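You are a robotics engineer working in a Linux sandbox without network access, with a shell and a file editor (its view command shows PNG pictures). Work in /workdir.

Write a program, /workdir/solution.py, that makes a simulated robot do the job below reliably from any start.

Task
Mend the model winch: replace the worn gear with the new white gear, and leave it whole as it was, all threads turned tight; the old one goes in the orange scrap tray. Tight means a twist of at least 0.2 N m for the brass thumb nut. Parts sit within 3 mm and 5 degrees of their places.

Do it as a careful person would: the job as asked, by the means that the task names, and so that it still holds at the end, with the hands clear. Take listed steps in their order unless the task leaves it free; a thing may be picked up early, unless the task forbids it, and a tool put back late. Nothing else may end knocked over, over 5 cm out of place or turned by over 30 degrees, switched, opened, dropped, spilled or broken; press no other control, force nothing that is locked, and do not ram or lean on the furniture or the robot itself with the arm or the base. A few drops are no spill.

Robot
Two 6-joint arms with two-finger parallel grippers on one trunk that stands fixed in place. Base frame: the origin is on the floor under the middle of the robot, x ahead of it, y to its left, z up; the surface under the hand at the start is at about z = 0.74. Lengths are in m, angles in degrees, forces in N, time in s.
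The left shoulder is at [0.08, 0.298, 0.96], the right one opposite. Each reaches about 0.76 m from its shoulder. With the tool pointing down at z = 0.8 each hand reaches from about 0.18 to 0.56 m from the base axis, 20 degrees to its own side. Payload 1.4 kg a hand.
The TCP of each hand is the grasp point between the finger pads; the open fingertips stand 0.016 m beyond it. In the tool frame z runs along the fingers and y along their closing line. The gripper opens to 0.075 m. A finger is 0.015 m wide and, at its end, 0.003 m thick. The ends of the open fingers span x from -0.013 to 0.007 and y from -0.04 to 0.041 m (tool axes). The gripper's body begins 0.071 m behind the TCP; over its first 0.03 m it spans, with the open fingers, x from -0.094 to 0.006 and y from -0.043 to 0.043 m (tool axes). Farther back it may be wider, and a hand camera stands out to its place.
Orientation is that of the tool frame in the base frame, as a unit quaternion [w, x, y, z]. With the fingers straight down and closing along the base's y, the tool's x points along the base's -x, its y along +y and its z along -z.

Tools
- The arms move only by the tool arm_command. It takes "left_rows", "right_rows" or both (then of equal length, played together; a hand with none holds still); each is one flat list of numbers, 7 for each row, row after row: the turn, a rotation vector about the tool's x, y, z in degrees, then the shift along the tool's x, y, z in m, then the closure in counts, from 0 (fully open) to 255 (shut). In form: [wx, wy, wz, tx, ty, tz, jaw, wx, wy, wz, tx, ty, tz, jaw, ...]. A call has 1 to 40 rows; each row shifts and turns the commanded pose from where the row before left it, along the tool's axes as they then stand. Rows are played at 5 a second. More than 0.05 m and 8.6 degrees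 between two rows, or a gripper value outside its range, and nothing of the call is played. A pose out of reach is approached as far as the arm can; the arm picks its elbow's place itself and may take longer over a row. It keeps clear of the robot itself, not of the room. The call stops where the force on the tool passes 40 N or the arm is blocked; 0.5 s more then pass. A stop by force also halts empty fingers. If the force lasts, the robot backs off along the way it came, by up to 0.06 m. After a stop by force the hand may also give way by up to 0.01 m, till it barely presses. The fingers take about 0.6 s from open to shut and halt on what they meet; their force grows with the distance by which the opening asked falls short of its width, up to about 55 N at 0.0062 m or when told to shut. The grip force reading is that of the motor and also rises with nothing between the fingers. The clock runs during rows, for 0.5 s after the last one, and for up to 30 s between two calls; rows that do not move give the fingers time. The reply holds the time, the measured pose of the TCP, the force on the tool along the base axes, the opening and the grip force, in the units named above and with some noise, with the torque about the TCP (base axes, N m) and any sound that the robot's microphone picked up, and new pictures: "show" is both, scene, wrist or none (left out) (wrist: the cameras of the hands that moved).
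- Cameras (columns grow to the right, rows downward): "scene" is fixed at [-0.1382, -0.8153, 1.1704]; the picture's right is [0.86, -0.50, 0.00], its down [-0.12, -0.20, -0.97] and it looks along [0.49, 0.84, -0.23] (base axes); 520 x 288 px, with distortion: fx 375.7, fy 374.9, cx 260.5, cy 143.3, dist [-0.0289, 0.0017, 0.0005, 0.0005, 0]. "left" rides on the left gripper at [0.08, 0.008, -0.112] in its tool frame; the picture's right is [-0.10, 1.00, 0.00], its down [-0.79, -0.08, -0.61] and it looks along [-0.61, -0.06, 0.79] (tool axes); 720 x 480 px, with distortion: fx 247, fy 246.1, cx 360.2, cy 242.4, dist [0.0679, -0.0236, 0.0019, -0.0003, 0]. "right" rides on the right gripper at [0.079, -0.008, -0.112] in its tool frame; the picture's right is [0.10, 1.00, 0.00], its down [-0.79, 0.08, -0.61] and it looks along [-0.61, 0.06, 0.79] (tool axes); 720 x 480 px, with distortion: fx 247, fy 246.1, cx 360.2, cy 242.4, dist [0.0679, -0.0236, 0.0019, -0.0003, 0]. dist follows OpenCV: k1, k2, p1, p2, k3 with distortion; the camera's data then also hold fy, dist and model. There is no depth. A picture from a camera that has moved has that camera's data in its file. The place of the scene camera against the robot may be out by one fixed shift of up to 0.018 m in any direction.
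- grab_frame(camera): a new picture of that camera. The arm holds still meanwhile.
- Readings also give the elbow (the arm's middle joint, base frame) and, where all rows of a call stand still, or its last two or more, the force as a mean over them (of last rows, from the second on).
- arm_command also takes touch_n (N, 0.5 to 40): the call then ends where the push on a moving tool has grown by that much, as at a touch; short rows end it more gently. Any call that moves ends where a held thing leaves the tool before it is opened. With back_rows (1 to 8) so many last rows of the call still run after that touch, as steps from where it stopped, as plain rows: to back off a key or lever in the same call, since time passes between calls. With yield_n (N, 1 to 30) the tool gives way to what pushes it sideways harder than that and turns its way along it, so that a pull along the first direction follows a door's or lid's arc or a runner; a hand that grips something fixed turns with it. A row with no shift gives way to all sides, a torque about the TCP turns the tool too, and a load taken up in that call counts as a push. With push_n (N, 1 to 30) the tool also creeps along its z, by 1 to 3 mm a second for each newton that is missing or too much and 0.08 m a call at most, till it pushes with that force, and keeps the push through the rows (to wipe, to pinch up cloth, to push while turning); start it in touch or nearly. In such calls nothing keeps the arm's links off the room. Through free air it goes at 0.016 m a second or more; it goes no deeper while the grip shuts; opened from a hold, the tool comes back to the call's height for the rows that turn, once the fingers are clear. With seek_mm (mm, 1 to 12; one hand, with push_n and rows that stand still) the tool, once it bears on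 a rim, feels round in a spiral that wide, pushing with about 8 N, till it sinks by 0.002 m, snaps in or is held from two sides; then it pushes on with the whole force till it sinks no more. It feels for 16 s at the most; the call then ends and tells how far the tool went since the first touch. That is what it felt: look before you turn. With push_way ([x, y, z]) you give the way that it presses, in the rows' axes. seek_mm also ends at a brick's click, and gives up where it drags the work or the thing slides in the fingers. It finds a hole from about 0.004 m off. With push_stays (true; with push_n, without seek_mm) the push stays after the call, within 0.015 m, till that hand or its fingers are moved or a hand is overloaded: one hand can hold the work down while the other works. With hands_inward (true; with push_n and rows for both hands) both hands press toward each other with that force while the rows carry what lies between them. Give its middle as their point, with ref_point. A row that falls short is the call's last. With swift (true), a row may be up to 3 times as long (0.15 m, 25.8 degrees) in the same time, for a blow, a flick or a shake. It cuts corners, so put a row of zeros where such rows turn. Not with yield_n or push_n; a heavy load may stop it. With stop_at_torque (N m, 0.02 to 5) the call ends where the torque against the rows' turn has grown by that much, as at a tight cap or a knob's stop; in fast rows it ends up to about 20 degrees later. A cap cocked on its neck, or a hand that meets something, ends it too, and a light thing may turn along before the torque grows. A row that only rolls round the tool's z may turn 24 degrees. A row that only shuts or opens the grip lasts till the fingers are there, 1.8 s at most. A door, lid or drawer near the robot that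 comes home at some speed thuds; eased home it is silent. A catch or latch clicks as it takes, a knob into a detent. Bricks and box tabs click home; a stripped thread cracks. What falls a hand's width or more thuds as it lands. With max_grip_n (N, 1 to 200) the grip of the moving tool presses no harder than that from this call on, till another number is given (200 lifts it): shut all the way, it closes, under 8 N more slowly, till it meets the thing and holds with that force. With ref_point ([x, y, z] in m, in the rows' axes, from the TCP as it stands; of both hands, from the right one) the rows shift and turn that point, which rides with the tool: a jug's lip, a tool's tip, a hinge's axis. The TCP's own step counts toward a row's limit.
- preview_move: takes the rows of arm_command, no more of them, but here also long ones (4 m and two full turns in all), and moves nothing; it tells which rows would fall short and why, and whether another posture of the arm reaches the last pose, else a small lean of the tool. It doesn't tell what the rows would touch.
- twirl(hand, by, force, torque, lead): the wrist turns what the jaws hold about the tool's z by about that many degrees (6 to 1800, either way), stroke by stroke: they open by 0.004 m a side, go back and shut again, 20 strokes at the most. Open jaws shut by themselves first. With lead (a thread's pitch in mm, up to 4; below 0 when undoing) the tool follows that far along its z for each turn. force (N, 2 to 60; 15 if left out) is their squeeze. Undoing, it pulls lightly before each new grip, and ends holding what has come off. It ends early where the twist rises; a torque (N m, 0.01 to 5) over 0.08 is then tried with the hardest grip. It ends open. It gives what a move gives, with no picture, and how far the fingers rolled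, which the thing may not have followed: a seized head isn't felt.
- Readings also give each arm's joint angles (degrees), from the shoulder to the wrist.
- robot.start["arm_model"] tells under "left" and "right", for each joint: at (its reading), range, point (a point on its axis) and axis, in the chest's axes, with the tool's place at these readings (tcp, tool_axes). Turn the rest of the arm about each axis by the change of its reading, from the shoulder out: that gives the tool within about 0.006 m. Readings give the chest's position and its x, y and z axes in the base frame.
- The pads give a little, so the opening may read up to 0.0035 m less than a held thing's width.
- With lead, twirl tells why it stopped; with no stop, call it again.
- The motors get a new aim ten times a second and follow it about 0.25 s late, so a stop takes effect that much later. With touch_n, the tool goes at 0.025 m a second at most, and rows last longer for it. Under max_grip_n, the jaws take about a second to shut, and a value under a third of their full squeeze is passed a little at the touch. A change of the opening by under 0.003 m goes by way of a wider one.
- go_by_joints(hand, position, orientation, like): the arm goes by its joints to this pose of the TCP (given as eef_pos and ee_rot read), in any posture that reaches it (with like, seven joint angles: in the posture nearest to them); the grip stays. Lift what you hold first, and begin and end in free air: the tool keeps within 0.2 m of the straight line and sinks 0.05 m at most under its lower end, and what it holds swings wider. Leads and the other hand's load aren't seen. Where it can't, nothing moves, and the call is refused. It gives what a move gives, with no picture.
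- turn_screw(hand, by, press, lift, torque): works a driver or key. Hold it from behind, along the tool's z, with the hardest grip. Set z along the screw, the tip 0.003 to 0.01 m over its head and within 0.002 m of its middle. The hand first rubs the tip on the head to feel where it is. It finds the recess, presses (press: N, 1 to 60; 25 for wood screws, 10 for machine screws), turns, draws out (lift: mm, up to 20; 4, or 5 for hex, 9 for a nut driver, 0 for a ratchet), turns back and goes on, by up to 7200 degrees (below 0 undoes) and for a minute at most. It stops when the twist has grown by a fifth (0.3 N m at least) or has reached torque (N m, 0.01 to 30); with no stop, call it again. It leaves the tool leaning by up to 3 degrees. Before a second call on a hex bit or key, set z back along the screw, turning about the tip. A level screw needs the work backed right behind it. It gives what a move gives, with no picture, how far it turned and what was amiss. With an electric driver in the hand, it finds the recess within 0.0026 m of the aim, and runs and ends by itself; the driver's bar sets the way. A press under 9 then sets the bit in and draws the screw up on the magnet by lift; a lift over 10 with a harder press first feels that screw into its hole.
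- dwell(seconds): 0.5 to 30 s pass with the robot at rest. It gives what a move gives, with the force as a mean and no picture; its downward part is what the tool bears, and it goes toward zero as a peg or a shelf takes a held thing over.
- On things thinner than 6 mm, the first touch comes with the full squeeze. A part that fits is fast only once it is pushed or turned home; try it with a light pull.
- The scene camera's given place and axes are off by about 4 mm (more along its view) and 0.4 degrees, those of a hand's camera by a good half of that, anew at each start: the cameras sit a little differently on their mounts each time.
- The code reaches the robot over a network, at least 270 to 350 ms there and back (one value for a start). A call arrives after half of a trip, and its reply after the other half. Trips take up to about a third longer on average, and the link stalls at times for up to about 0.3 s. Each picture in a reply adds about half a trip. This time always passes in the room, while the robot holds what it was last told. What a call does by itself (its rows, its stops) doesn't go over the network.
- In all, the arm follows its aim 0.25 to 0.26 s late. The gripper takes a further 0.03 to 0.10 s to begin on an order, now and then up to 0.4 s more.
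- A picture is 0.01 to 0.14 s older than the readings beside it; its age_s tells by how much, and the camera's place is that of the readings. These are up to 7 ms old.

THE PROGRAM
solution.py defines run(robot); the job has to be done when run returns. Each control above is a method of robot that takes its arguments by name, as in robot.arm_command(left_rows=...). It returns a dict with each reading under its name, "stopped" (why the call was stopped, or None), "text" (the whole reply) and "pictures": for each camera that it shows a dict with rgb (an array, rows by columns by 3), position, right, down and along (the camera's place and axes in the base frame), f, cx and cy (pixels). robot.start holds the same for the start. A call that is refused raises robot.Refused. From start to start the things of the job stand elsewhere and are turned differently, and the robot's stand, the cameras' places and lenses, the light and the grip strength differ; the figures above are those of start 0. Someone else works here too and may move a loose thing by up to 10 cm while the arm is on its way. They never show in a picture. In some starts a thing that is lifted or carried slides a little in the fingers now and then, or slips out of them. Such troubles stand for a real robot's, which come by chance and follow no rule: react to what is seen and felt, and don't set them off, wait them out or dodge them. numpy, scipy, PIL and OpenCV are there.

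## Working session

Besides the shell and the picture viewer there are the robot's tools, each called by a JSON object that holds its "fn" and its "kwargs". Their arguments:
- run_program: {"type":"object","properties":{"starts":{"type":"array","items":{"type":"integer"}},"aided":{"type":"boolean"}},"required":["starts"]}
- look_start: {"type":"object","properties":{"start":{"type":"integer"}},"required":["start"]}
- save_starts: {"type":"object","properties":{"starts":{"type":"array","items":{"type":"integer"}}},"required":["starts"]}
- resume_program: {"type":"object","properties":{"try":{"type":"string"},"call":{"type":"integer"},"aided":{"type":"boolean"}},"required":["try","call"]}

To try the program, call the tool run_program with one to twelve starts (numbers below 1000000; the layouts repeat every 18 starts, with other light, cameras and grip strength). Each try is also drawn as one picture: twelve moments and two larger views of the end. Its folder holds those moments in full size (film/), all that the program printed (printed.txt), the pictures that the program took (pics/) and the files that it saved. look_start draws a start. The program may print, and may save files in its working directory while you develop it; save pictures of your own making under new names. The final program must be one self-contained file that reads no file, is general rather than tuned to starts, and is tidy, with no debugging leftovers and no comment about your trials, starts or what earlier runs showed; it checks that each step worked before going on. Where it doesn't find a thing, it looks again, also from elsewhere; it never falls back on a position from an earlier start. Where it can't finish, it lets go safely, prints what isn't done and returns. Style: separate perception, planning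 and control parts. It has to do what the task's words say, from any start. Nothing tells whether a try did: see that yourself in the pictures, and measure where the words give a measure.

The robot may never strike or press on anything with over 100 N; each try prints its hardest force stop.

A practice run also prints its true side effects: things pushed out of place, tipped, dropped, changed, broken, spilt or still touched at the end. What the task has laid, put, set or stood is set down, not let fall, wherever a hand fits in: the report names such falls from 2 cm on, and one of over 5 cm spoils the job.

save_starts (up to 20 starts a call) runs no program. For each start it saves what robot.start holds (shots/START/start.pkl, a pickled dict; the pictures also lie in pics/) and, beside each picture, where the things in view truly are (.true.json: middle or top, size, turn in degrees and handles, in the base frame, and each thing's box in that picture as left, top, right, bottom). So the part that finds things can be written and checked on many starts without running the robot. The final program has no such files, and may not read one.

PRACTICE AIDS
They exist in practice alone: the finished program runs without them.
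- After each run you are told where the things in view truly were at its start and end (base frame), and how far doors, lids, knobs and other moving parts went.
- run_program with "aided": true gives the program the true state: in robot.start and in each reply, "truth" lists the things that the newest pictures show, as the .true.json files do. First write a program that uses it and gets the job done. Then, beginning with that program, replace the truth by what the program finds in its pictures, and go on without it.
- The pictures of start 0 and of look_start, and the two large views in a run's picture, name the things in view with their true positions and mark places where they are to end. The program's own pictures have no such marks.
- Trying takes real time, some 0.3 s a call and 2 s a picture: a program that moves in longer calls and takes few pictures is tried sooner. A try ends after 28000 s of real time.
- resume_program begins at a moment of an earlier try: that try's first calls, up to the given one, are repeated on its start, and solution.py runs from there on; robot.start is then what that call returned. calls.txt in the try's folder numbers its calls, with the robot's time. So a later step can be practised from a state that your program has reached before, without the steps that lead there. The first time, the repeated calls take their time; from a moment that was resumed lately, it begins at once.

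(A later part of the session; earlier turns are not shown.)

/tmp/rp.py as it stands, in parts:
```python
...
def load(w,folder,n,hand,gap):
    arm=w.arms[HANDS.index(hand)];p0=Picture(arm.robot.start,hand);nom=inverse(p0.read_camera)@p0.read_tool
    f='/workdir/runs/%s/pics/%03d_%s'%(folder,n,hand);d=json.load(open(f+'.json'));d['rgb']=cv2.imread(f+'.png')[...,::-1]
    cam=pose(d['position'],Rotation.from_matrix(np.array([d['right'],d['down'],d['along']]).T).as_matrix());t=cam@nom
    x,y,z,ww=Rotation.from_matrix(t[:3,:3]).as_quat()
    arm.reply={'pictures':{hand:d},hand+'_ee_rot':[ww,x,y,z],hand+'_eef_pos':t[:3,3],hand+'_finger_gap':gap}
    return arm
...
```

{"fn": "run_program", "kwargs": {"starts": [45678,120,127,131,136,141,148,152,161,165,173,178], "aided": false}}

```text
start 45678: the program ran to its end; ended at 1100 s after 582 calls; force stops 0; side effects: none; picture: runs/028_start45678/film.png
truly, at the start (base frame, m): white gear middle [0.229, 0.05, 0.765], turned -9.0 degrees; winch drum middle [0.38, 0.118, 0.798], turned -90.0 degrees; bearing bar middle [0.38, 0.135, 0.823], turned -90.0 degrees; brass thumb nut middle [0.38, 0.197, 0.834], turned -90.0 degrees; brass thumb nut middle [0.38, 0.073, 0.834], turned -90.0 degrees; worn gear middle [0.38, 0.151, 0.789], turned -90.0 degrees; orange scrap tray top [0.396, -0.046, 0.757], turned 69.0 degrees; orange scrap tray middle [0.396, -0.046, 0.763], turned 69.0 degrees; winch housing middle [0.38, 0.135, 0.796], turned -90.0 degrees; winch repair board middle [0.34, 0.135, 0.75], turned -90.0 degrees; folded club t-shirt middle [0.34, -0.263, 0.771], turned -89.0 degrees; folded club t-shirt middle [0.348, -0.258, 0.75], turned -91.0 degrees; winch leaflet middle [0.64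, 0.307, 0.873], turned -89.0 degrees; teal club t-shirt middle [0.654, -0.057, 0.775], its own corners (two of the hem, then the upper outer ends) [[0.68, -0.1, 0.741], [0.643, -0.06, 0.741], [0.679, 0.053, 0.741], [0.688, -0.027, 0.741]], the middle of its top edge [0.673, -0.033, 0.806], 16% lying open
truly, at the end (base frame, m): white gear middle [0.38, 0.151, 0.789], turned -32.0 degrees; winch drum middle [0.38, 0.118, 0.798], turned -92.0 degrees; bearing bar middle [0.38, 0.135, 0.823], turned -90.0 degrees; brass thumb nut middle [0.38, 0.197, 0.834], turned 62.0 degrees; brass thumb nut middle [0.38, 0.073, 0.834], turned 77.0 degrees; worn gear middle [0.397, -0.046, 0.769], turned -41.0 degrees; orange scrap tray top [0.396, -0.046, 0.757], turned 69.0 degrees; folded club t-shirt middle [0.34, -0.263, 0.771], turned -89.0 degrees; folded club t-shirt middle [0.348, -0.258, 0.75], turned -91.0 degrees; winch repair board middle [0.34, 0.135, 0.75], turned -90.0 degrees; winch housing middle [0.38, 0.135, 0.796], turned -90.0 degrees
The first thumb nut is down and tight, at a twist of 0.42 N m.
The second thumb nut is down and tight, at a twist of 0.37 N m.
Done: the winch is whole, with the white gear in it, and the worn gear lies in the tray.

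start 120: the program ran to its end; ended at 1057 s after 546 calls; force stops 0; side effects: none; picture: runs/028_start120/film.png
truly, at the start (base frame, m): white gear middle [0.229, 0.05, 0.765], turned -9.0 degrees; winch drum middle [0.38, 0.118, 0.798], turned -90.0 degrees; bearing bar middle [0.38, 0.135, 0.823], turned -90.0 degrees; brass thumb nut middle [0.38, 0.197, 0.834], turned -90.0 degrees; brass thumb nut middle [0.38, 0.073, 0.834], turned -90.0 degrees; worn gear middle [0.38, 0.151, 0.789], turned -90.0 degrees; orange scrap tray top [0.396, -0.046, 0.757], turned 69.0 degrees; orange scrap tray middle [0.396, -0.046, 0.763], turned 69.0 degrees; winch housing middle [0.38, 0.135, 0.796], turned -90.0 degrees; winch repair board middle [0.34, 0.135, 0.75], turned -90.0 degrees; folded club t-shirt middle [0.34, -0.263, 0.771], turned -89.0 degrees; folded club t-shirt middle [0.348, -0.258, 0.75], turned -91.0 degrees; winch leaflet middle [0.64, 0.307, 0.873], turned -89.0 degrees; teal club t-shirt middle [0.654, -0.057, 0.775], its own corners (two of the hem, then the upper outer ends) [[0.68, -0.1, 0.741], [0.643, -0.06, 0.741], [0.679, 0.053, 0.741], [0.688, -0.027, 0.741]], the middle of its top edge [0.673, -0.033, 0.806], 16% lying open
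truly, at the end (base frame, m): white gear middle [0.38, 0.152, 0.789], turned -83.0 degrees; winch drum middle [0.38, 0.119, 0.798], turned -92.0 degrees; bearing bar middle [0.38, 0.136, 0.823], turned -90.0 degrees; brass thumb nut middle [0.38, 0.197, 0.834], turned 51.0 degrees; brass thumb nut middle [0.38, 0.073, 0.834], turned 120.0 degrees; worn gear middle [0.398, -0.045, 0.769], turned -43.0 degrees; orange scrap tray top [0.396, -0.046, 0.757], turned 69.0 degrees; folded club t-shirt middle [0.34, -0.263, 0.771], turned -89.0 degrees; folded club t-shirt middle [0.348, -0.258, 0.75], turned -91.0 degrees; winch repair board middle [0.34, 0.135, 0.75], turned -90.0 degrees; winch housing middle [0.38, 0.135, 0.796], turned -90.0 degrees
The first thumb nut is down and tight, at a twist of 0.45 N m.
The second thumb nut is down and tight, at a twist of 0.50 N m.
Done: the winch is whole, with the white gear in it, and the worn gear lies in the tray.

start 127: the program ran to its end; ended at 468 s after 234 calls; force stops 0; side effects: none; picture: runs/028_start127/film.png
truly, at the start (base frame, m): white gear middle [0.349, 0.123, 0.765], turned 104.0 degrees; winch drum middle [0.48, 0.118, 0.798], turned -90.0 degrees; bearing bar middle [0.48, 0.135, 0.823], turned -90.0 degrees; brass thumb nut middle [0.48, 0.197, 0.834], turned -90.0 degrees; brass thumb nut middle [0.48, 0.073, 0.834], turned -90.0 degrees; worn gear middle [0.48, 0.151, 0.789], turned -90.0 degrees; orange scrap tray top [0.47, -0.043, 0.757], turned -80.0 degrees; winch repair board middle [0.44, 0.135, 0.75], turned -90.0 degrees; winch housing middle [0.48, 0.135, 0.796], turned -90.0 degrees; orange scrap tray middle [0.47, -0.043, 0.763], turned -80.0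 degrees; folded club t-shirt middle [0.44, -0.263, 0.771], turned -89.0 degrees; folded club t-shirt middle [0.448, -0.258, 0.75], turned -91.0 degrees
truly, at the end (base frame, m): white gear middle [0.349, 0.123, 0.765], turned 104.0 degrees; winch drum middle [0.48, 0.119, 0.798], turned -90.0 degrees; bearing bar middle [0.479, 0.135, 0.823], turned -90.0 degrees; brass thumb nut middle [0.446, 0.263, 0.76], turned 145.0 degrees; brass thumb nut middle [0.473, 0.038, 0.764], turned -116.0 degrees; worn gear middle [0.48, 0.151, 0.789], turned -90.0 degrees; orange scrap tray top [0.47, -0.043, 0.757], turned -80.0 degrees; folded club t-shirt middle [0.44, -0.263, 0.771], turned -89.0 degrees; folded club t-shirt middle [0.448, -0.258, 0.75], turned -91.0 degrees; winch repair board middle [0.44, 0.135, 0.75], turned -90.0 degrees
Once more, as the fingers missed the second thumb nut.
Once more, as the fingers missed the second thumb nut.
Once more, as the fingers missed the second thumb nut.
Once more, as the fingers missed the second thumb nut.
Stopped, as the fingers missed the second thumb nut. Not done: take off the second thumb nut; lift off the bearing bar; lift off the drum; put the worn gear in the tray; fit the white gear; fit the drum; fit the bearing bar; screw the first thumb nut tight; screw the second thumb nut tight; see that the worn gear is still in the tray

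start 131: the program ran to its end; ended at 1107 s after 565 calls; force stops 0; side effects: none; picture: runs/028_start131/film.png
truly, at the start (base frame, m): white gear middle [0.297, 0.036, 0.765], turned 145.0 degrees; winch drum middle [0.43, 0.018, 0.798], turned -90.0 degrees; bearing bar middle [0.43, 0.035, 0.823], turned -90.0 degrees; brass thumb nut middle [0.43, 0.097, 0.834], turned -90.0 degrees; brass thumb nut middle [0.43, -0.027, 0.834], turned -90.0 degrees; worn gear middle [0.43, 0.051, 0.789], turned -90.0 degrees; orange scrap tray top [0.421, -0.15, 0.757], turned 140.0 degrees; orange scrap tray middle [0.421, -0.15, 0.763], turned 140.0 degrees; winch housing middle [0.43, 0.035, 0.796], turned -90.0 degrees; winch repair board middle [0.39, 0.035, 0.75], turned -90.0 degrees; folded club t-shirt middle [0.39, -0.363, 0.771], turned -89.0 degrees; folded club t-shirt middle [0.398, -0.358, 0.75], turned -91.0 degrees; winch leaflet middle [0.695, 0.184, 0.873], turned -83.0 degrees; teal club t-shirt middle [0.704, -0.157, 0.775], its own corners (two of the hem, then the upper outer ends) [[0.73, -0.2, 0.741], [0.693, -0.16, 0.741], [0.729, -0.047, 0.741], [0.738, -0.127, 0.741]], the middle of its top edge [0.723, -0.133, 0.806], 16% lying open
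truly, at the end (base frame, m): white gear middle [0.43, 0.051, 0.789], turned 101.0 degrees; winch drum middle [0.43, 0.019, 0.798], turned -86.0 degrees; bearing bar middle [0.43, 0.035, 0.823], turned -91.0 degrees; brass thumb nut middle [0.43, 0.097, 0.834], turned 96.0 degrees; brass thumb nut middle [0.43, -0.027, 0.834], turned 152.0 degrees; worn gear middle [0.423, -0.152, 0.769], turned -160.0 degrees; orange scrap tray top [0.421, -0.15, 0.757], turned 140.0 degrees; folded club t-shirt middle [0.39, -0.363, 0.771], turned -89.0 degrees; folded club t-shirt middle [0.398, -0.358, 0.75], turned -91.0 degrees; orange scrap tray middle [0.421, -0.15, 0.763], turned 140.0 degrees
The first thumb nut is down and tight, at a twist of 0.46 N m.
The second thumb nut is down and tight, at a twist of 0.37 N m.
Done: the winch is whole, with the white gear in it, and the worn gear lies in the tray.

start 136: the program ran to its end; ended at 1053 s after 546 calls; force stops 0; side effects: none; picture: runs/028_start136/film.png
truly, at the start (base frame, m): white gear middle [0.265, -0.037, 0.765], turned -42.0 degrees; winch drum middle [0.43, 0.018, 0.798], turned -90.0 degrees; bearing bar middle [0.43, 0.035, 0.823], turned -90.0 degrees; brass thumb nut middle [0.43, 0.097, 0.834], turned -90.0 degrees; brass thumb nut middle [0.43, -0.027, 0.834], turned -90.0 degrees; worn gear middle [0.43, 0.051, 0.789], turned -90.0 degrees; orange scrap tray top [0.423, -0.148, 0.757], turned 16.0 degrees; orange scrap tray middle [0.423, -0.148, 0.763], turned 16.0 degrees; winch housing middle [0.43, 0.035, 0.796], turned -90.0 degrees; winch repair board middle [0.39, 0.035, 0.75], turned -90.0 degrees; folded club t-shirt middle [0.39, -0.363, 0.771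], turned -89.0 degrees; folded club t-shirt middle [0.398, -0.358, 0.75], turned -91.0 degrees; winch leaflet middle [0.645, 0.187, 0.873], turned -91.0 degrees; teal club t-shirt middle [0.704, -0.157, 0.775], its own corners (two of the hem, then the upper outer ends) [[0.73, -0.2, 0.741], [0.693, -0.16, 0.741], [0.729, -0.047, 0.741], [0.738, -0.127, 0.741]], the middle of its top edge [0.723, -0.133, 0.806], 16% lying open
truly, at the end (base frame, m): white gear middle [0.43, 0.052, 0.789], turned -71.0 degrees; winch drum middle [0.43, 0.019, 0.798], turned -82.0 degrees; bearing bar middle [0.43, 0.035, 0.823], turned -90.0 degrees; brass thumb nut middle [0.43, 0.097, 0.834], turned 85.0 degrees; brass thumb nut middle [0.43, -0.027, 0.834], turned 156.0 degrees; worn gear middle [0.42, -0.151, 0.769], turned -163.0 degrees; orange scrap tray top [0.423, -0.148, 0.757], turned 16.0 degrees; folded club t-shirt middle [0.39, -0.363, 0.771], turned -89.0 degrees; folded club t-shirt middle [0.398, -0.358, 0.75], turned -91.0 degrees; orange scrap tray middle [0.423, -0.148, 0.763], turned 16.0 degrees
The first thumb nut is down and tight, at a twist of 0.41 N m.
The second thumb nut is down and tight, at a twist of 0.36 N m.
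Done: the winch is whole, with the white gear in it, and the worn gear lies in the tray.

start 141: the program ran to its end; ended at 1362 s after 642 calls; force stops 0; side effects: none; picture: runs/028_start141/film.png
truly, at the start (base frame, m): white gear middle [0.355, -0.132, 0.765], turned 99.0 degrees; winch drum middle [0.43, 0.018, 0.798], turned -90.0 degrees; bearing bar middle [0.43, 0.035, 0.823], turned -90.0 degrees; brass thumb nut middle [0.43, 0.097, 0.834], turned -90.0 degrees; brass thumb nut middle [0.43, -0.027, 0.834], turned -90.0 degrees; worn gear middle [0.43, 0.051, 0.789], turned -90.0 degrees; orange scrap tray top [0.445, -0.165, 0.757], turned -90.0 degrees; orange scrap tray middle [0.445, -0.165, 0.763], turned -90.0 degrees; winch repair board middle [0.39, 0.035, 0.75], turned -90.0 degrees; winch housing middle [0.43, 0.035, 0.796], turned -90.0 degrees; folded club t-shirt middle [0.39, -0.363, 0.771], turned -89.0 degrees; folded club t-shirt middle [0.398, -0.358, 0.75], turned -91.0 degrees; winch leaflet middle [0.711, 0.219, 0.873], turned -98.0 degrees; teal club t-shirt middle [0.704, -0.157, 0.775], its own corners (two of the hem, then the upper outer ends) [[0.73, -0.2, 0.741], [0.693, -0.16, 0.741], [0.729, -0.047, 0.741], [0.738, -0.127, 0.741]], the middle of its top edge [0.723, -0.133, 0.806], 16% lying open
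truly, at the end (base frame, m): white gear middle [0.43, 0.052, 0.789], turned 64.0 degrees; winch drum middle [0.43, 0.019, 0.798], turned -126.0 degrees; bearing bar middle [0.43, 0.035, 0.823], turned -90.0 degrees; brass thumb nut middle [0.43, 0.097, 0.834], turned 91.0 degrees; brass thumb nut middle [0.43, -0.027, 0.834], turned 89.0 degrees; worn gear middle [0.452, -0.166, 0.769], turned -149.0 degrees; orange scrap tray top [0.445, -0.165, 0.757], turned -90.0 degrees; folded club t-shirt middle [0.39, -0.363, 0.771], turned -89.0 degrees; folded club t-shirt middle [0.398, -0.358, 0.75], turned -91.0 degrees; orange scrap tray middle [0.445, -0.165, 0.763], turned -90.0 degrees
The first thumb nut is down and tight, at a twist of 0.43 N m.
The second thumb nut is down and tight, at a twist of 0.37 N m.
Done: the winch is whole, with the white gear in it, and the worn gear lies in the tray.

start 148: the program ran to its end; ended at 339 s after 161 calls; force stops 0; side effects: none; picture: runs/028_start148/film.png
truly, at the start (base frame, m): white gear middle [0.443, 0.06, 0.765], turned -81.0 degrees; winch drum middle [0.53, 0.119, 0.798], turned -90.0 degrees; bearing bar middle [0.53, 0.135, 0.823], turned -90.0 degrees; brass thumb nut middle [0.53, 0.197, 0.834], turned -90.0 degrees; brass thumb nut middle [0.53, 0.073, 0.834], turned -90.0 degrees; worn gear middle [0.53, 0.152, 0.789], turned -90.0 degrees; orange scrap tray top [0.545, -0.065, 0.757], turned -90.0 degrees; orange scrap tray middle [0.545, -0.065, 0.763], turned -90.0 degrees; folded club t-shirt middle [0.49, -0.263, 0.771], turned -89.0 degrees; winch repair board middle [0.49, 0.135, 0.75], turned -90.0 degrees; folded club t-shirt middle [0.498, -0.258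, 0.75], turned -91.0 degrees; winch housing middle [0.53, 0.135, 0.796], turned -90.0 degrees
truly, at the end (base frame, m): white gear middle [0.443, 0.06, 0.765], turned -81.0 degrees; winch drum middle [0.53, 0.118, 0.798], turned -90.0 degrees; bearing bar middle [0.531, 0.135, 0.823], turned -90.0 degrees; brass thumb nut middle [0.539, 0.164, 0.834], turned -87.0 degrees; brass thumb nut middle [0.53, 0.073, 0.834], turned -90.0 degrees; worn gear middle [0.53, 0.151, 0.789], turned -90.0 degrees; orange scrap tray top [0.545, -0.065, 0.757], turned -90.0 degrees; folded club t-shirt middle [0.49, -0.263, 0.771], turned -89.0 degrees; folded club t-shirt middle [0.498, -0.258, 0.75], turned -91.0 degrees
Once more, as the fingers missed the first thumb nut.
Once more, as the fingers missed the first thumb nut.
Once more, as the fingers missed the first thumb nut.
Once more, as the fingers missed the first thumb nut.
Stopped, as the fingers missed the first thumb nut. Not done: take off the first thumb nut; take off the second thumb nut; lift off the bearing bar; lift off the drum; put the worn gear in the tray; fit the white gear; fit the drum; fit the bearing bar; screw the first thumb nut tight; screw the second thumb nut tight; see that the worn gear is still in the tray

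start 152: the program ran to its end; ended at 1133 s after 564 calls; force stops 0; side effects: none; picture: runs/028_start152/film.png
truly, at the start (base frame, m): white gear middle [0.505, 0.039, 0.765], turned 19.0 degrees; winch drum middle [0.43, 0.069, 0.798], turned -90.0 degrees; bearing bar middle [0.43, 0.085, 0.823], turned -90.0 degrees; brass thumb nut middle [0.43, 0.147, 0.834], turned -90.0 degrees; brass thumb nut middle [0.43, 0.023, 0.834], turned -90.0 degrees; worn gear middle [0.43, 0.102, 0.789], turned -90.0 degrees; orange scrap tray top [0.449, -0.093, 0.757], turned -107.0 degrees; winch housing middle [0.43, 0.085, 0.796], turned -90.0 degrees; winch repair board middle [0.39, 0.085, 0.75], turned -90.0 degrees; orange scrap tray middle [0.449, -0.093, 0.763], turned -107.0 degrees; folded club t-shirt middle [0.39, -0.313, 0.771], turned -89.0 degrees; folded club t-shirt middle [0.398, -0.308, 0.75], turned -91.0 degrees; winch leaflet middle [0.678, 0.241, 0.873], turned -96.0 degrees
truly, at the end (base frame, m): white gear middle [0.43, 0.102, 0.789], turned -61.0 degrees; winch drum middle [0.43, 0.069, 0.798], turned -86.0 degrees; bearing bar middle [0.43, 0.085, 0.823], turned -90.0 degrees; brass thumb nut middle [0.43, 0.148, 0.834], turned 85.0 degrees; brass thumb nut middle [0.429, 0.024, 0.834], turned 92.0 degrees; worn gear middle [0.454, -0.095, 0.769], turned -70.0 degrees; orange scrap tray top [0.449, -0.093, 0.757], turned -107.0 degrees; folded club t-shirt middle [0.39, -0.313, 0.771], turned -89.0 degrees; folded club t-shirt middle [0.398, -0.308, 0.75], turned -91.0 degrees
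The first thumb nut is down and tight, at a twist of 0.42 N m.
The second thumb nut is down and tight, at a twist of 0.40 N m.
Done: the winch is whole, with the white gear in it, and the worn gear lies in the tray.

start 161: the program ran to its end; ended at 1476 s after 654 calls; force stops 0; side effects: none; picture: runs/028_start161/film.png
truly, at the start (base frame, m): white gear middle [0.345, -0.242, 0.765], turned -97.0 degrees; winch drum middle [0.48, -0.031, 0.798], turned -90.0 degrees; bearing bar middle [0.48, -0.015, 0.823], turned -90.0 degrees; brass thumb nut middle [0.48, 0.047, 0.834], turned -90.0 degrees; brass thumb nut middle [0.48, -0.077, 0.834], turned -90.0 degrees; worn gear middle [0.48, 0.002, 0.789], turned -90.0 degrees; orange scrap tray top [0.495, -0.215, 0.757], turned -90.0 degrees; orange scrap tray middle [0.495, -0.215, 0.763], turned -90.0 degrees; winch repair board middle [0.44, -0.015, 0.75], turned -90.0 degrees; winch housing middle [0.48, -0.015, 0.796], turned -90.0 degrees; folded club t-shirt middle [0.44, -0.413, 0.771], turned -89.0 degrees; folded club t-shirt middle [0.448, -0.408, 0.75], turned -91.0 degrees
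truly, at the end (base frame, m): white gear middle [0.48, 0.001, 0.789], turned -123.0 degrees; winch drum middle [0.48, -0.032, 0.798], turned -91.0 degrees; bearing bar middle [0.48, -0.015, 0.823], turned -90.0 degrees; brass thumb nut middle [0.48, 0.047, 0.834], turned 49.0 degrees; brass thumb nut middle [0.48, -0.077, 0.834], turned 97.0 degrees; worn gear middle [0.506, -0.215, 0.769], turned -160.0 degrees; orange scrap tray top [0.495, -0.215, 0.757], turned -90.0 degrees; folded club t-shirt middle [0.44, -0.413, 0.771], turned -89.0 degrees; folded club t-shirt middle [0.448, -0.408, 0.75], turned -91.0 degrees; orange scrap tray middle [0.495, -0.215, 0.763], turned -90.0 degrees
The first thumb nut is down and tight, at a twist of 0.38 N m.
The second thumb nut is down and tight, at a twist of 0.35 N m.
Done: the winch is whole, with the white gear in it, and the worn gear lies in the tray.

start 165: the program ran to its end; ended at 1157 s after 574 calls; force stops 0; side effects: none; picture: runs/028_start165/film.png
truly, at the start (base frame, m): white gear middle [0.327, 0.027, 0.765], turned -80.0 degrees; winch drum middle [0.48, 0.168, 0.798], turned -90.0 degrees; bearing bar middle [0.48, 0.185, 0.823], turned -90.0 degrees; brass thumb nut middle [0.48, 0.247, 0.834], turned -90.0 degrees; brass thumb nut middle [0.48, 0.123, 0.834], turned -90.0 degrees; worn gear middle [0.48, 0.201, 0.789], turned -90.0 degrees; orange scrap tray top [0.458, 0.018, 0.757], turned 81.0 degrees; orange scrap tray middle [0.458, 0.018, 0.763], turned 81.0 degrees; winch housing middle [0.48, 0.185, 0.796], turned -90.0 degrees; winch repair board middle [0.44, 0.185, 0.75], turned -90.0 degrees; folded club t-shirt middle [0.44, -0.213, 0.771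], turned -89.0 degrees; folded club t-shirt middle [0.448, -0.208, 0.75], turned -91.0 degrees; winch leaflet middle [0.729, 0.355, 0.873], turned -90.0 degrees
truly, at the end (base frame, m): white gear middle [0.48, 0.201, 0.789], turned -119.0 degrees; winch drum middle [0.48, 0.168, 0.798], turned -105.0 degrees; bearing bar middle [0.48, 0.184, 0.823], turned -90.0 degrees; brass thumb nut middle [0.48, 0.247, 0.834], turned 63.0 degrees; brass thumb nut middle [0.48, 0.123, 0.834], turned -7.0 degrees; worn gear middle [0.461, 0.018, 0.769], turned -38.0 degrees; orange scrap tray top [0.458, 0.018, 0.757], turned 81.0 degrees; folded club t-shirt middle [0.44, -0.213, 0.771], turned -89.0 degrees; folded club t-shirt middle [0.448, -0.208, 0.75], turned -91.0 degrees; winch repair board middle [0.44, 0.185, 0.75], turned -90.0 degrees; winch housing middle [0.48, 0.185, 0.796], turned -90.0 degrees
The first thumb nut is down and tight, at a twist of 0.46 N m.
The second thumb nut is down and tight, at a twist of 0.42 N m.
Done: the winch is whole, with the white gear in it, and the worn gear lies in the tray.

start 173: the program ran to its end; ended at 1056 s after 546 calls; force stops 0; side effects: none; picture: runs/028_start173/film.png
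truly, at the start (base frame, m): white gear middle [0.28, 0.086, 0.765], turned 68.0 degrees; winch drum middle [0.38, 0.069, 0.798], turned -90.0 degrees; bearing bar middle [0.38, 0.085, 0.823], turned -90.0 degrees; brass thumb nut middle [0.38, 0.147, 0.834], turned -90.0 degrees; brass thumb nut middle [0.38, 0.023, 0.834], turned -90.0 degrees; worn gear middle [0.38, 0.102, 0.789], turned -90.0 degrees; orange scrap tray top [0.357, -0.048, 0.757], turned -177.0 degrees; orange scrap tray middle [0.357, -0.048, 0.763], turned -177.0 degrees; winch housing middle [0.38, 0.085, 0.796], turned -90.0 degrees; winch repair board middle [0.34, 0.085, 0.75], turned -90.0 degrees; folded club t-shirt middle [0.34, -0.313, 0.771], turned -89.0 degrees; folded club t-shirt middle [0.348, -0.308, 0.75], turned -91.0 degrees; winch leaflet middle [0.668, 0.269, 0.873], turned -78.0 degrees
truly, at the end (base frame, m): white gear middle [0.38, 0.102, 0.789], turned 24.0 degrees; winch drum middle [0.38, 0.069, 0.798], turned -95.0 degrees; bearing bar middle [0.38, 0.085, 0.823], turned -90.0 degrees; brass thumb nut middle [0.38, 0.147, 0.834], turned 62.0 degrees; brass thumb nut middle [0.38, 0.023, 0.834], turned 92.0 degrees; worn gear middle [0.358, -0.049, 0.769], turned -57.0 degrees; orange scrap tray top [0.357, -0.048, 0.757], turned -177.0 degrees; folded club t-shirt middle [0.34, -0.313, 0.771], turned -89.0 degrees; folded club t-shirt middle [0.348, -0.308, 0.75], turned -91.0 degrees; winch repair board middle [0.34, 0.085, 0.75], turned -90.0 degrees; winch housing middle [0.38, 0.085, 0.796], turned -90.0 degrees
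The first thumb nut is down and tight, at a twist of 0.46 N m.
The second thumb nut is down and tight, at a twist of 0.38 N m.
Done: the winch is whole, with the white gear in it, and the worn gear lies in the tray.

start 178: the program ran to its end; ended at 1048 s after 543 calls; force stops 0; side effects: none; picture: runs/028_start178/film.png
truly, at the start (base frame, m): white gear middle [0.409, 0.311, 0.765], turned -148.0 degrees; winch drum middle [0.48, 0.168, 0.798], turned -90.0 degrees; bearing bar middle [0.48, 0.185, 0.823], turned -90.0 degrees; brass thumb nut middle [0.48, 0.247, 0.834], turned -90.0 degrees; brass thumb nut middle [0.48, 0.123, 0.834], turned -90.0 degrees; worn gear middle [0.48, 0.201, 0.789], turned -90.0 degrees; orange scrap tray top [0.458, -0.007, 0.757], turned -34.0 degrees; winch repair board middle [0.44, 0.185, 0.75], turned -90.0 degrees; winch housing middle [0.48, 0.185, 0.796], turned -90.0 degrees; orange scrap tray middle [0.458, -0.007, 0.763], turned -34.0 degrees; folded club t-shirt middle [0.44, -0.213, 0.771], turned -89.0 degrees; folded club t-shirt middle [0.448, -0.208, 0.75], turned -91.0 degrees
truly, at the end (base frame, m): white gear middle [0.48, 0.201, 0.789], turned 115.0 degrees; winch drum middle [0.48, 0.168, 0.798], turned -92.0 degrees; bearing bar middle [0.48, 0.185, 0.823], turned -91.0 degrees; brass thumb nut middle [0.48, 0.247, 0.834], turned 92.0 degrees; brass thumb nut middle [0.48, 0.123, 0.834], turned 89.0 degrees; worn gear middle [0.459, -0.008, 0.769], turned -36.0 degrees; orange scrap tray top [0.458, -0.007, 0.757], turned -34.0 degrees; folded club t-shirt middle [0.44, -0.213, 0.771], turned -89.0 degrees; folded club t-shirt middle [0.448, -0.208, 0.75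], turned -91.0 degrees; winch repair board middle [0.44, 0.185, 0.75], turned -90.0 degrees; winch housing middle [0.48, 0.185, 0.796], turned -90.0 degrees
The first thumb nut is down and tight, at a twist of 0.38 N m.
The second thumb nut is down and tight, at a twist of 0.44 N m.
Done: the winch is whole, with the white gear in it, and the worn gear lies in the tray.
```

```bash
cd /workdir/runs; for s in 127 148; do python3 - $s <<'E'
import json,glob,sys
print(sys.argv[1])
for f in sorted(glob.glob('028_start%s/pics/*.json'%sys.argv[1])):
    if 'scene' in f: continue
    d=json.load(open(f)); n=f.split('/')[-1]
    k=int(n[:3])
    if (sys.argv[1]=='127' and 110<k<215) or (sys.argv[1]=='148' and k<135): print(n[:5],*[round(x*1000) for x in d['position']],end=' | ')
print()
E
done
```

```text
127
114_l 352 261 899 | 115_l 352 259 875 | 119_l 352 259 896 | 121_l 565 132 978 | 125_l 562 132 955 | 127_l 562 131 954 | 131_l 562 130 940 | 138_l 563 130 943 | 140_l 564 131 944 | 145_l 563 132 944 | 149_l 564 131 945 | 153_l 563 132 944 | 160_l 564 131 948 | 163_l 564 132 946 | 169_l 563 130 945 | 174_l 563 132 947 | 178_l 563 130 948 | 183_l 562 132 948 | 190_l 563 130 947 | 192_l 390 109 979 | 193_l 446 6 990 | 195_l 445 6 984 | 199_l 445 5 969 | 204_l 446 5 968 | 209_l 446 5 985 | 214_l 445 4 968 | 
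148
000_l 148 503 1120 | 000_r 190 -58 1089 | 003_l 352 113 948 | 005_l 352 113 949 | 009_r 427 -118 908 | 011_r 427 -118 907 | 015_l 556 311 979 | 019_l 558 303 946 | 026_l 557 302 931 | 029_l 557 303 932 | 031_l 557 303 933 | 039_l 557 304 934 | 047_l 557 305 932 | 054_l 557 304 936 | 056_l 557 305 934 | 063_l 556 306 935 | 070_l 557 305 935 | 076_l 557 306 934 | 081_l 557 304 936 | 091_l 558 305 937 | 100_l 558 306 936 | 102_l 558 305 936 | 108_l 559 303 936 | 112_l 559 305 936 | 119_l 560 305 936 | 125_l 559 306 938 | 131_l 559 304 938 | 133_l 492 92 955 | 
```

```bash
cd /workdir/runs; cat > /tmp/m.py <<'E'
import cv2,numpy as np,sys
def m(folder,ids,out,cols=4,box=(110,330,210,510),hand='left',k=1.35):
    ims=[]
    for i in ids:
        im=cv2.imread('/workdir/runs/%s/pics/%03d_%s.png'%(folder,i,hand))[box[0]:box[1],box[2]:box[3]].copy()
        im=cv2.resize(im,None,fx=k,fy=k);cv2.putText(im,str(i),(5,22),0,0.7,(255,0,255),2);ims.append(im)
    while len(ims)%cols: ims.append(ims[0]*0)
    cv2.imwrite(out,np.vstack([np.hstack(ims[j:j+cols]) for j in range(0,len(ims),cols)]))
if __name__=='__main__':
    m('028_start127',[178,183,190,192,193,199,204,209],'/tmp/a.png')
    m('028_start148',[108,112,119,125,131,133]+[int(f[:3]) for f in sorted(__import__('os').listdir('/workdir/runs/028_start148/pics')) if f.endswith('left.png') and int(f[:3])>133][:2],'/tmp/b.png')
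E
python3 /tmp/m.py
```

```text
(no output)
```

View /tmp/a.png

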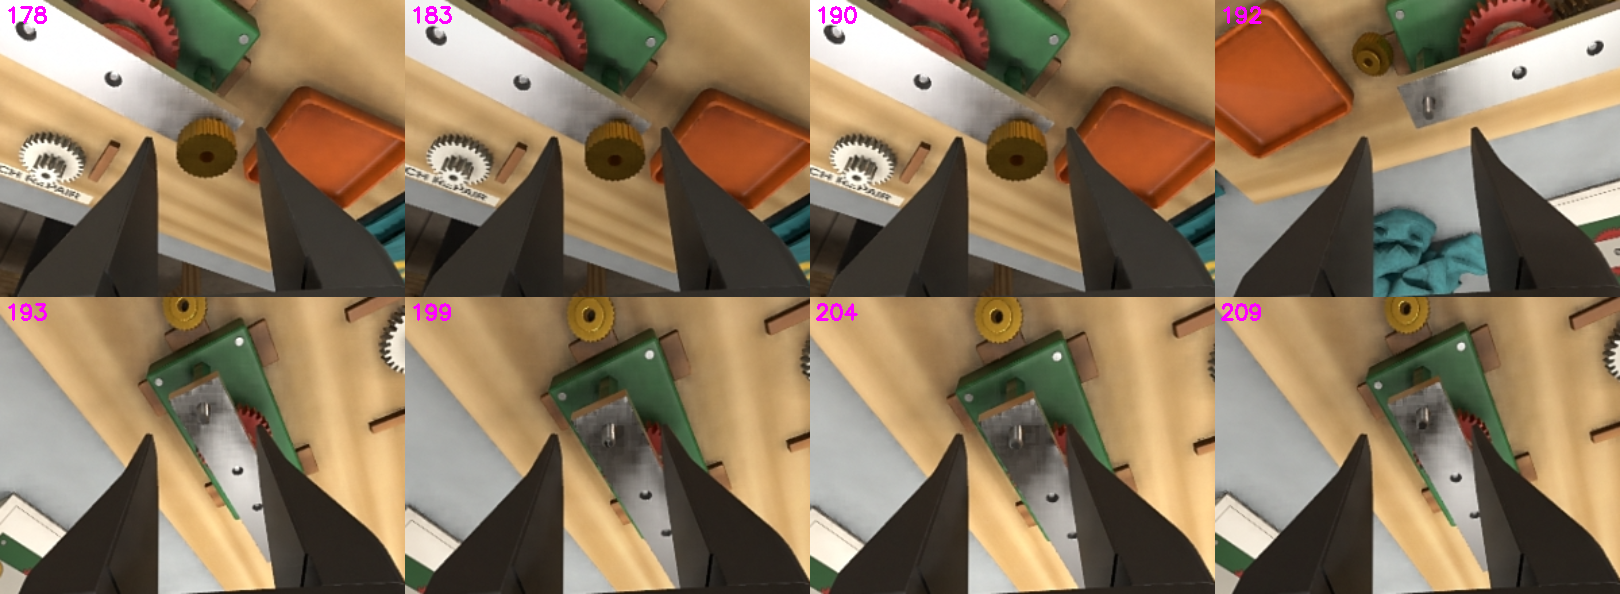

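View /tmp/b.png

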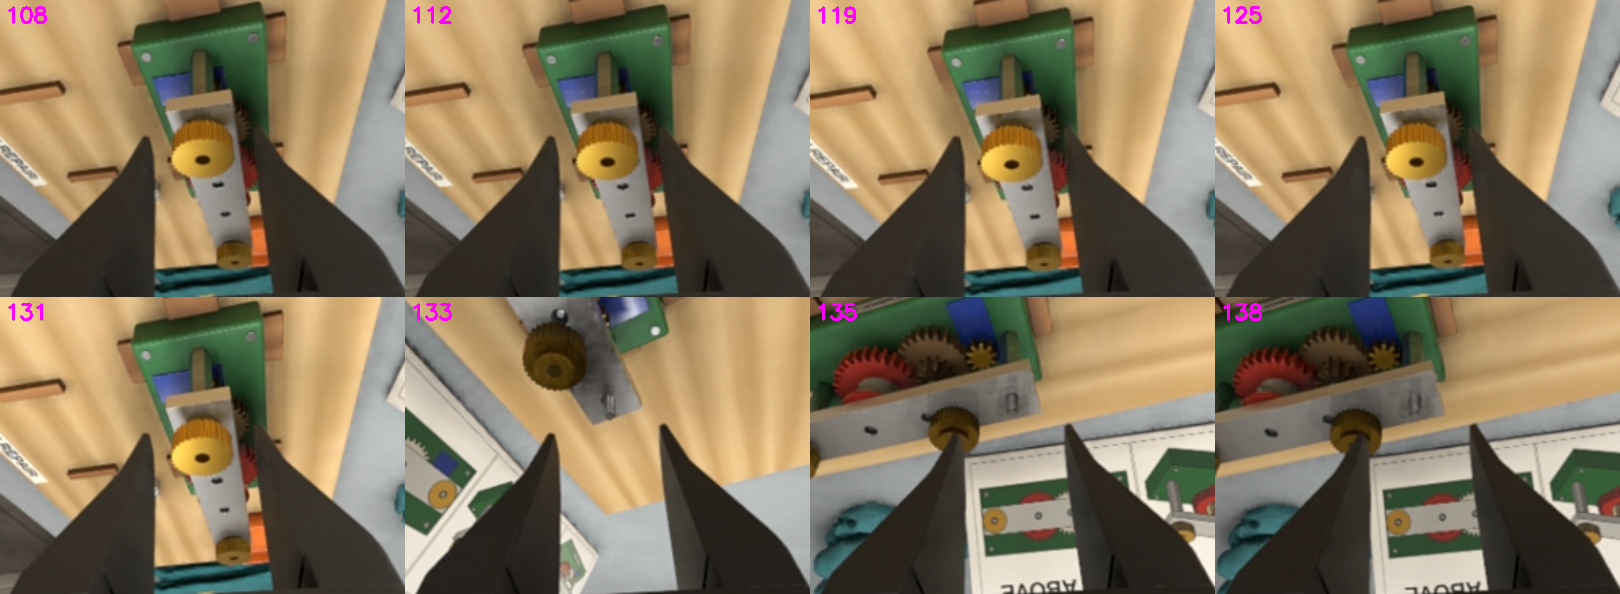

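```bash
cd /workdir/runs; sed -n 160,190p 028_start127/calls.txt | tr '\n' '|'; echo; sed -n 110,135p 028_start148/calls.txt | tr '\n' '|'; echo; ls 028_start127/pics | grep png | wc -l;  ls 028_start127/pics | tail -2; ls 028_start148/pics | tail -2; wc -l 028_start1{27,48}/calls.txt; ls 028_start148/pics | grep png | tr '\n' ' '
```

```text
160 373.4 s arm_command|161 373.7 s grab_frame|162 375.2 s arm_command|163 376.3 s arm_command|164 376.6 s grab_frame|165 378.2 s arm_command|166 379.3 s arm_command|167 380.4 s arm_command|168 381.4 s arm_command|169 381.8 s grab_frame|170 385.0 s arm_command|171 386.2 s arm_command|172 387.6 s arm_command|173 388.7 s arm_command|174 390.4 s arm_command|175 392.1 s arm_command|176 393.1 s arm_command|177 394.2 s arm_command|178 395.3 s arm_command|179 395.7 s grab_frame|180 399.1 s arm_command|181 400.3 s arm_command|182 401.7 s arm_command|183 402.9 s arm_command|184 404.6 s arm_command|185 406.3 s arm_command|186 407.4 s arm_command|187 408.5 s arm_command|188 408.8 s grab_frame|189 412.1 s arm_command|190 413.3 s arm_command|
110 264.2 s arm_command|111 265.2 s arm_command|112 266.4 s arm_command|113 267.5 s arm_command|114 267.8 s grab_frame|115 271.3 s arm_command|116 272.6 s arm_command|117 274.0 s arm_command|118 275.1 s arm_command|119 276.8 s arm_command|120 278.6 s arm_command|121 279.6 s arm_command|122 280.7 s arm_command|123 281.8 s arm_command|124 282.1 s grab_frame|125 285.6 s arm_command|126 286.9 s arm_command|127 288.4 s arm_command|128 289.4 s arm_command|129 291.1 s arm_command|130 292.8 s arm_command|131 293.8 s arm_command|132 294.9 s arm_command|133 296.0 s arm_command|134 296.3 s grab_frame|135 299.8 s arm_command|
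67
267_left.json
267_left.png
189_left.json
189_left.png
 234 028_start127/calls.txt
 161 028_start148/calls.txt
 395 total
000_left.png 000_right.png 000_scene.png 003_left.png 005_left.png 009_right.png 011_right.png 015_left.png 019_left.png 026_left.png 029_left.png 031_left.png 039_left.png 047_left.png 054_left.png 056_left.png 063_left.png 070_left.png 076_left.png 081_left.png 091_left.png 100_left.png 102_left.png 108_left.png 112_left.png 119_left.png 125_left.png 131_left.png 133_left.png 135_left.png 138_left.png 143_left.png 149_left.png 154_left.png 159_left.png 165_left.png 170_left.png 176_left.png 179_left.png 184_left.png 189_left.png 
```

```bash
cd /workdir/runs; for s in 127 148; do awk -v s=$s '{if($4=="grab_frame"){g++; print s,"call",$1,"pic",$1+g}}' 028_start$s/calls.txt | tr '\n' '|'; echo; done; sed -n 150,163p 028_start127/calls.txt | tr '\n' '|';echo; sed -n 100,114p 028_start148/calls.txt | tr '\n' '|'
cd /workdir; cp solution.py old/solution_028.py; cat > solution.py <<'E'
def run(robot):
    s=robot.start
    print(s['text'][:900])
    for cam in ('left','scene'):
        r=robot.grab_frame(camera=cam)
        for t in r.get('truth') or []:
            if 'nut' in t['name'] or 'bar' in t['name']: print(cam,{k:v for k,v in t.items() if k!='box'})
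E
```

```text
127 call 7 pic 8|127 call 10 pic 12|127 call 14 pic 17|127 call 17 pic 21|127 call 20 pic 25|127 call 24 pic 30|127 call 28 pic 35|127 call 32 pic 40|127 call 37 pic 46|127 call 41 pic 51|127 call 45 pic 56|127 call 51 pic 63|127 call 56 pic 69|127 call 63 pic 77|127 call 70 pic 85|127 call 76 pic 92|127 call 79 pic 96|127 call 81 pic 99|127 call 87 pic 106|127 call 92 pic 112|127 call 101 pic 122|127 call 103 pic 125|127 call 107 pic 130|127 call 112 pic 136|127 call 114 pic 139|127 call 118 pic 144|127 call 121 pic 148|127 call 124 pic 152|127 call 130 pic 159|127 call 133 pic 163|127 call 138 pic 169|127 call 142 pic 174|127 call 146 pic 179|127 call 150 pic 184|127 call 156 pic 191|127 call 161 pic 197|127 call 164 pic 201|127 call 169 pic 207|127 call 179 pic 218|127 call 188 pic 228|127 call 195 pic 236|127 call 200 pic 242|127 call 206 pic 249|127 call 211 pic 255|127 call 216 pic 261|127 call 226 pic 272|127 call 229 pic 276|
148 call 13 pic 14|148 call 19 pic 21|148 call 21 pic 24|148 call 23 pic 27|148 call 29 pic 34|148 call 35 pic 41|148 call 40 pic 47|148 call 42 pic 50|148 call 47 pic 56|148 call 52 pic 62|148 call 57 pic 68|148 call 61 pic 73|148 call 69 pic 82|148 call 77 pic 91|148 call 79 pic 94|148 call 84 pic 100|148 call 88 pic 105|148 call 93 pic 111|148 call 98 pic 117|148 call 103 pic 123|148 call 109 pic 130|148 call 114 pic 136|148 call 124 pic 147|148 call 134 pic 158|148 call 144 pic 169|148 call 147 pic 173|148 call 156 pic 183|
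150 343.8 s grab_frame|151 351.7 s arm_command|152 356.8 s arm_command|153 357.9 s arm_command|154 358.9 s arm_command|155 360.0 s arm_command|156 360.3 s grab_frame|157 365.4 s arm_command|158 367.9 s arm_command|159 371.9 s arm_command|160 373.4 s arm_command|161 373.7 s grab_frame|162 375.2 s arm_command|163 376.3 s arm_command|
100 244.6 s arm_command|101 245.6 s arm_command|102 246.7 s arm_command|103 247.0 s grab_frame|104 253.4 s arm_command|105 255.4 s arm_command|106 257.0 s arm_command|107 260.7 s arm_command|108 262.3 s arm_command|109 262.6 s grab_frame|110 264.2 s arm_command|111 265.2 s arm_command|112 266.4 s arm_command|113 267.5 s arm_command|114 267.8 s grab_frame|
```

{"fn": "resume_program", "kwargs": {"try": "028_start148", "call": 104, "aided": true}}

```text
start 148: the program ran to its end; ended at 255 s after 2 calls; force stops 0; side effects: wn nut0 is still touched; picture: runs/029_start148/film.png
truly, at the start (base frame, m): white gear middle [0.443, 0.06, 0.765], turned -81.0 degrees; winch drum middle [0.53, 0.119, 0.798], turned -90.0 degrees; bearing bar middle [0.53, 0.135, 0.823], turned -90.0 degrees; brass thumb nut middle [0.53, 0.197, 0.834], turned -90.0 degrees; brass thumb nut middle [0.53, 0.073, 0.834], turned -90.0 degrees; worn gear middle [0.53, 0.152, 0.789], turned -90.0 degrees; orange scrap tray top [0.545, -0.065, 0.757], turned -90.0 degrees; orange scrap tray middle [0.545, -0.065, 0.763], turned -90.0 degrees; folded club t-shirt middle [0.49, -0.263, 0.771], turned -89.0 degrees; winch repair board middle [0.49, 0.135, 0.75], turned -90.0 degrees; folded club t-shirt middle [0.498, -0.258, 0.75], turned -91.0 degrees; winch housing middle [0.53, 0.135, 0.796], turned -90.0 degrees
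truly, at the end (base frame, m): white gear middle [0.443, 0.06, 0.765], turned -81.0 degrees; winch drum middle [0.53, 0.119, 0.798], turned -90.0 degrees; bearing bar middle [0.531, 0.135, 0.823], turned -90.0 degrees; brass thumb nut middle [0.531, 0.194, 0.847], turned 117.0 degrees; brass thumb nut middle [0.53, 0.073, 0.834], turned -90.0 degrees; worn gear middle [0.531, 0.152, 0.789], turned -90.0 degrees; winch housing middle [0.53, 0.135, 0.796], turned -90.0 degrees; winch repair board middle [0.49, 0.135, 0.75], turned -90.0 degrees; winch leaflet middle [0.77, 0.312, 0.873], turned -96.0 degrees; orange scrap tray middle [0.545, -0.065, 0.763], turned -90.0 degrees; teal club t-shirt middle [0.804, -0.056, 0.775], its own corners (two of the hem, then the upper outer ends) [[0.83, -0.099, 0.741], [0.793, -0.06, 0.741], [0.829, 0.054, 0.741], [0.838, -0.027, 0.741]], the middle of its top edge [0.823, -0.033, 0.806], 16% lying open; folded club t-shirt middle [0.49, -0.263, 0.771], turned -89.0 degrees; folded club t-shirt middle [0.498, -0.258, 0.75], turned -91.0 degrees
time_s: 253.4
left_eef_pos: [0.5309, 0.1923, 0.852]
left_ee_rot: [0.097, -0.558, 0.817, 0.11]
left_ft_force: [-4.4, 0.7, -0.4]
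left_ft_torque: [0.0, 0.02, -0.02]
left_finger_gap: 0.0248
left_grip_force: 30.8
left_joint angles: [13.6, 58.5, 0.0, 45.5, 78.1, 106.9, 82.6]
left_elbow: [0.2956, 0.2412, 1.0991]
right_eef_pos: [0.1994, -0.4001, 0.9996]
right_ee_rot: [-0.001, 0.001, 1.0, 0.0]
right_ft_force: [0.5, -0.8, -0.4]
right_ft_torque: [-0.02, 0.03, -0.04]
right_finger_gap: 0.0754
right_grip_force: 0.0
right_joint angles: [-28.7, -13.6, 0.0, 112.0, 81.6, 90.1, -28.5]
right_elbow: [0.025, -0.2808, 1.2177]
left joints allow a turn about the tool's z of: [30.0, -30.0]
chest position: [0.0002, -0.0, 0.9598]
chest axes: [[1.0, 0.0, 0.0], [0.0, 1.0, 0.0], [0.0, 0.0, 1.0]]
left {'name': 'bearing bar', 'centre': [0.531, 0.135, 0.823], 'size': [0.148, 0.028, 0.008], 'yaw': -90.0, 'tilt': 0, 'foot_top_z': [0.819, 0.827]}
left {'name': 'brass thumb nut', 'centre': [0.531, 0.194, 0.847], 'size': [0.026, 0.026, 0.014], 'yaw': 117.0, 'tilt': 1, 'foot_top_z': [0.839, 0.854]}
left {'name': 'brass thumb nut', 'centre': [0.53, 0.073, 0.834], 'size': [0.026, 0.026, 0.014], 'yaw': -90.0, 'tilt': 0, 'foot_top_z': [0.827, 0.841]}
scene {'name': 'bearing bar', 'centre': [0.531, 0.135, 0.823], 'size': [0.148, 0.028, 0.008], 'yaw': -90.0, 'tilt': 0, 'foot_top_z': [0.819, 0.827]}
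scene {'name': 'brass thumb nut', 'centre': [0.531, 0.194, 0.847], 'size': [0.026, 0.026, 0.014], 'yaw': 117.0, 'tilt': 1, 'foot_top_z': [0.839, 0.854]}
scene {'name': 'brass thumb nut', 'centre': [0.53, 0.073, 0.834], 'size': [0.026, 0.026, 0.014], 'yaw': -90.0, 'tilt': 0, 'foot_top_z': [0.827, 0.841]}
```

{"fn": "resume_program", "kwargs": {"try": "028_start127", "call": 157, "aided": true}}

```text
start 127: the program ran to its end; ended at 367 s after 2 calls; force stops 0; side effects: wn nut1 is still touched; picture: runs/030_start127/film.png
truly, at the start (base frame, m): white gear middle [0.349, 0.123, 0.765], turned 104.0 degrees; winch drum middle [0.48, 0.118, 0.798], turned -90.0 degrees; bearing bar middle [0.48, 0.135, 0.823], turned -90.0 degrees; brass thumb nut middle [0.48, 0.197, 0.834], turned -90.0 degrees; brass thumb nut middle [0.48, 0.073, 0.834], turned -90.0 degrees; worn gear middle [0.48, 0.151, 0.789], turned -90.0 degrees; orange scrap tray top [0.47, -0.043, 0.757], turned -80.0 degrees; winch repair board middle [0.44, 0.135, 0.75], turned -90.0 degrees; winch housing middle [0.48, 0.135, 0.796], turned -90.0 degrees; orange scrap tray middle [0.47, -0.043, 0.763], turned -80.0 degrees; folded club t-shirt middle [0.44, -0.263, 0.771], turned -89.0 degrees; folded club t-shirt middle [0.448, -0.258, 0.75], turned -91.0 degrees
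truly, at the end (base frame, m): white gear middle [0.349, 0.123, 0.765], turned 104.0 degrees; winch drum middle [0.479, 0.119, 0.798], turned -90.0 degrees; bearing bar middle [0.479, 0.135, 0.823], turned -90.0 degrees; brass thumb nut middle [0.446, 0.263, 0.76], turned 145.0 degrees; brass thumb nut middle [0.478, 0.068, 0.847], turned 117.0 degrees; worn gear middle [0.48, 0.152, 0.789], turned -90.0 degrees; orange scrap tray top [0.47, -0.043, 0.757], turned -80.0 degrees; winch housing middle [0.48, 0.135, 0.796], turned -90.0 degrees; winch repair board middle [0.44, 0.135, 0.75], turned -90.0 degrees; orange scrap tray middle [0.47, -0.043, 0.763], turned -80.0 degrees; teal club t-shirt middle [0.754, -0.057, 0.775], its own corners (two of the hem, then the upper outer ends) [[0.78, -0.1, 0.741], [0.743, -0.06, 0.741], [0.779, 0.053, 0.741], [0.788, -0.027, 0.741]], the middle of its top edge [0.773, -0.033, 0.806], 16% lying open; folded club t-shirt middle [0.448, -0.258, 0.75], turned -91.0 degrees; folded club t-shirt middle [0.44, -0.263, 0.771], turned -89.0 degrees; winch leaflet middle [0.764, 0.33, 0.873], turned -83.0 degrees
time_s: 365.4
left_eef_pos: [0.4763, 0.0727, 0.858]
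left_ee_rot: [0.057, 0.136, 0.989, -0.028]
left_ft_force: [-1.5, 0.0, -0.6]
left_ft_torque: [-0.02, 0.02, -0.03]
left_finger_gap: 0.0247
left_grip_force: 29.5
left_joint angles: [27.3, 54.5, 0.0, 52.0, 66.3, 89.2, 11.6]
left_elbow: [0.2653, 0.1926, 1.1118]
right_eef_pos: [0.1985, -0.3991, 1.0009]
right_ee_rot: [0.002, 0.0, 1.0, -0.002]
right_ft_force: [-0.3, -0.6, -0.7]
right_ft_torque: [-0.02, 0.02, 0.0]
right_finger_gap: 0.075
right_grip_force: 0.0
right_joint angles: [-28.4, -14.1, 0.0, 112.1, 81.8, 90.1, -28.5]
right_elbow: [0.0199, -0.2784, 1.2169]
left joints allow a turn about the tool's z of: [130.0, -110.0]
chest position: [0.0, 0.0, 0.96]
chest axes: [[1.0, 0.0, 0.0], [0.0, 1.0, 0.0], [0.0, 0.0, 1.0]]
left {'name': 'bearing bar', 'centre': [0.479, 0.135, 0.823], 'size': [0.148, 0.028, 0.008], 'yaw': -90.0, 'tilt': 0, 'foot_top_z': [0.819, 0.827]}
left {'name': 'brass thumb nut', 'centre': [0.446, 0.263, 0.76], 'size': [0.026, 0.026, 0.014], 'yaw': 145.0, 'tilt': 0, 'foot_top_z': [0.753, 0.767]}
left {'name': 'brass thumb nut', 'centre': [0.478, 0.068, 0.847], 'size': [0.026, 0.026, 0.014], 'yaw': 117.0, 'tilt': 1, 'foot_top_z': [0.839, 0.854]}
scene {'name': 'bearing bar', 'centre': [0.479, 0.135, 0.823], 'size': [0.148, 0.028, 0.008], 'yaw': -90.0, 'tilt': 0, 'foot_top_z': [0.819, 0.827]}
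scene {'name': 'brass thumb nut', 'centre': [0.446, 0.263, 0.76], 'size': [0.026, 0.026, 0.014], 'yaw': 145.0, 'tilt': 0, 'foot_top_z': [0.753, 0.767]}
scene {'name': 'brass thumb nut', 'centre': [0.478, 0.068, 0.847], 'size': [0.026, 0.026, 0.014], 'yaw': 117.0, 'tilt': 1, 'foot_top_z': [0.839, 0.854]}
```

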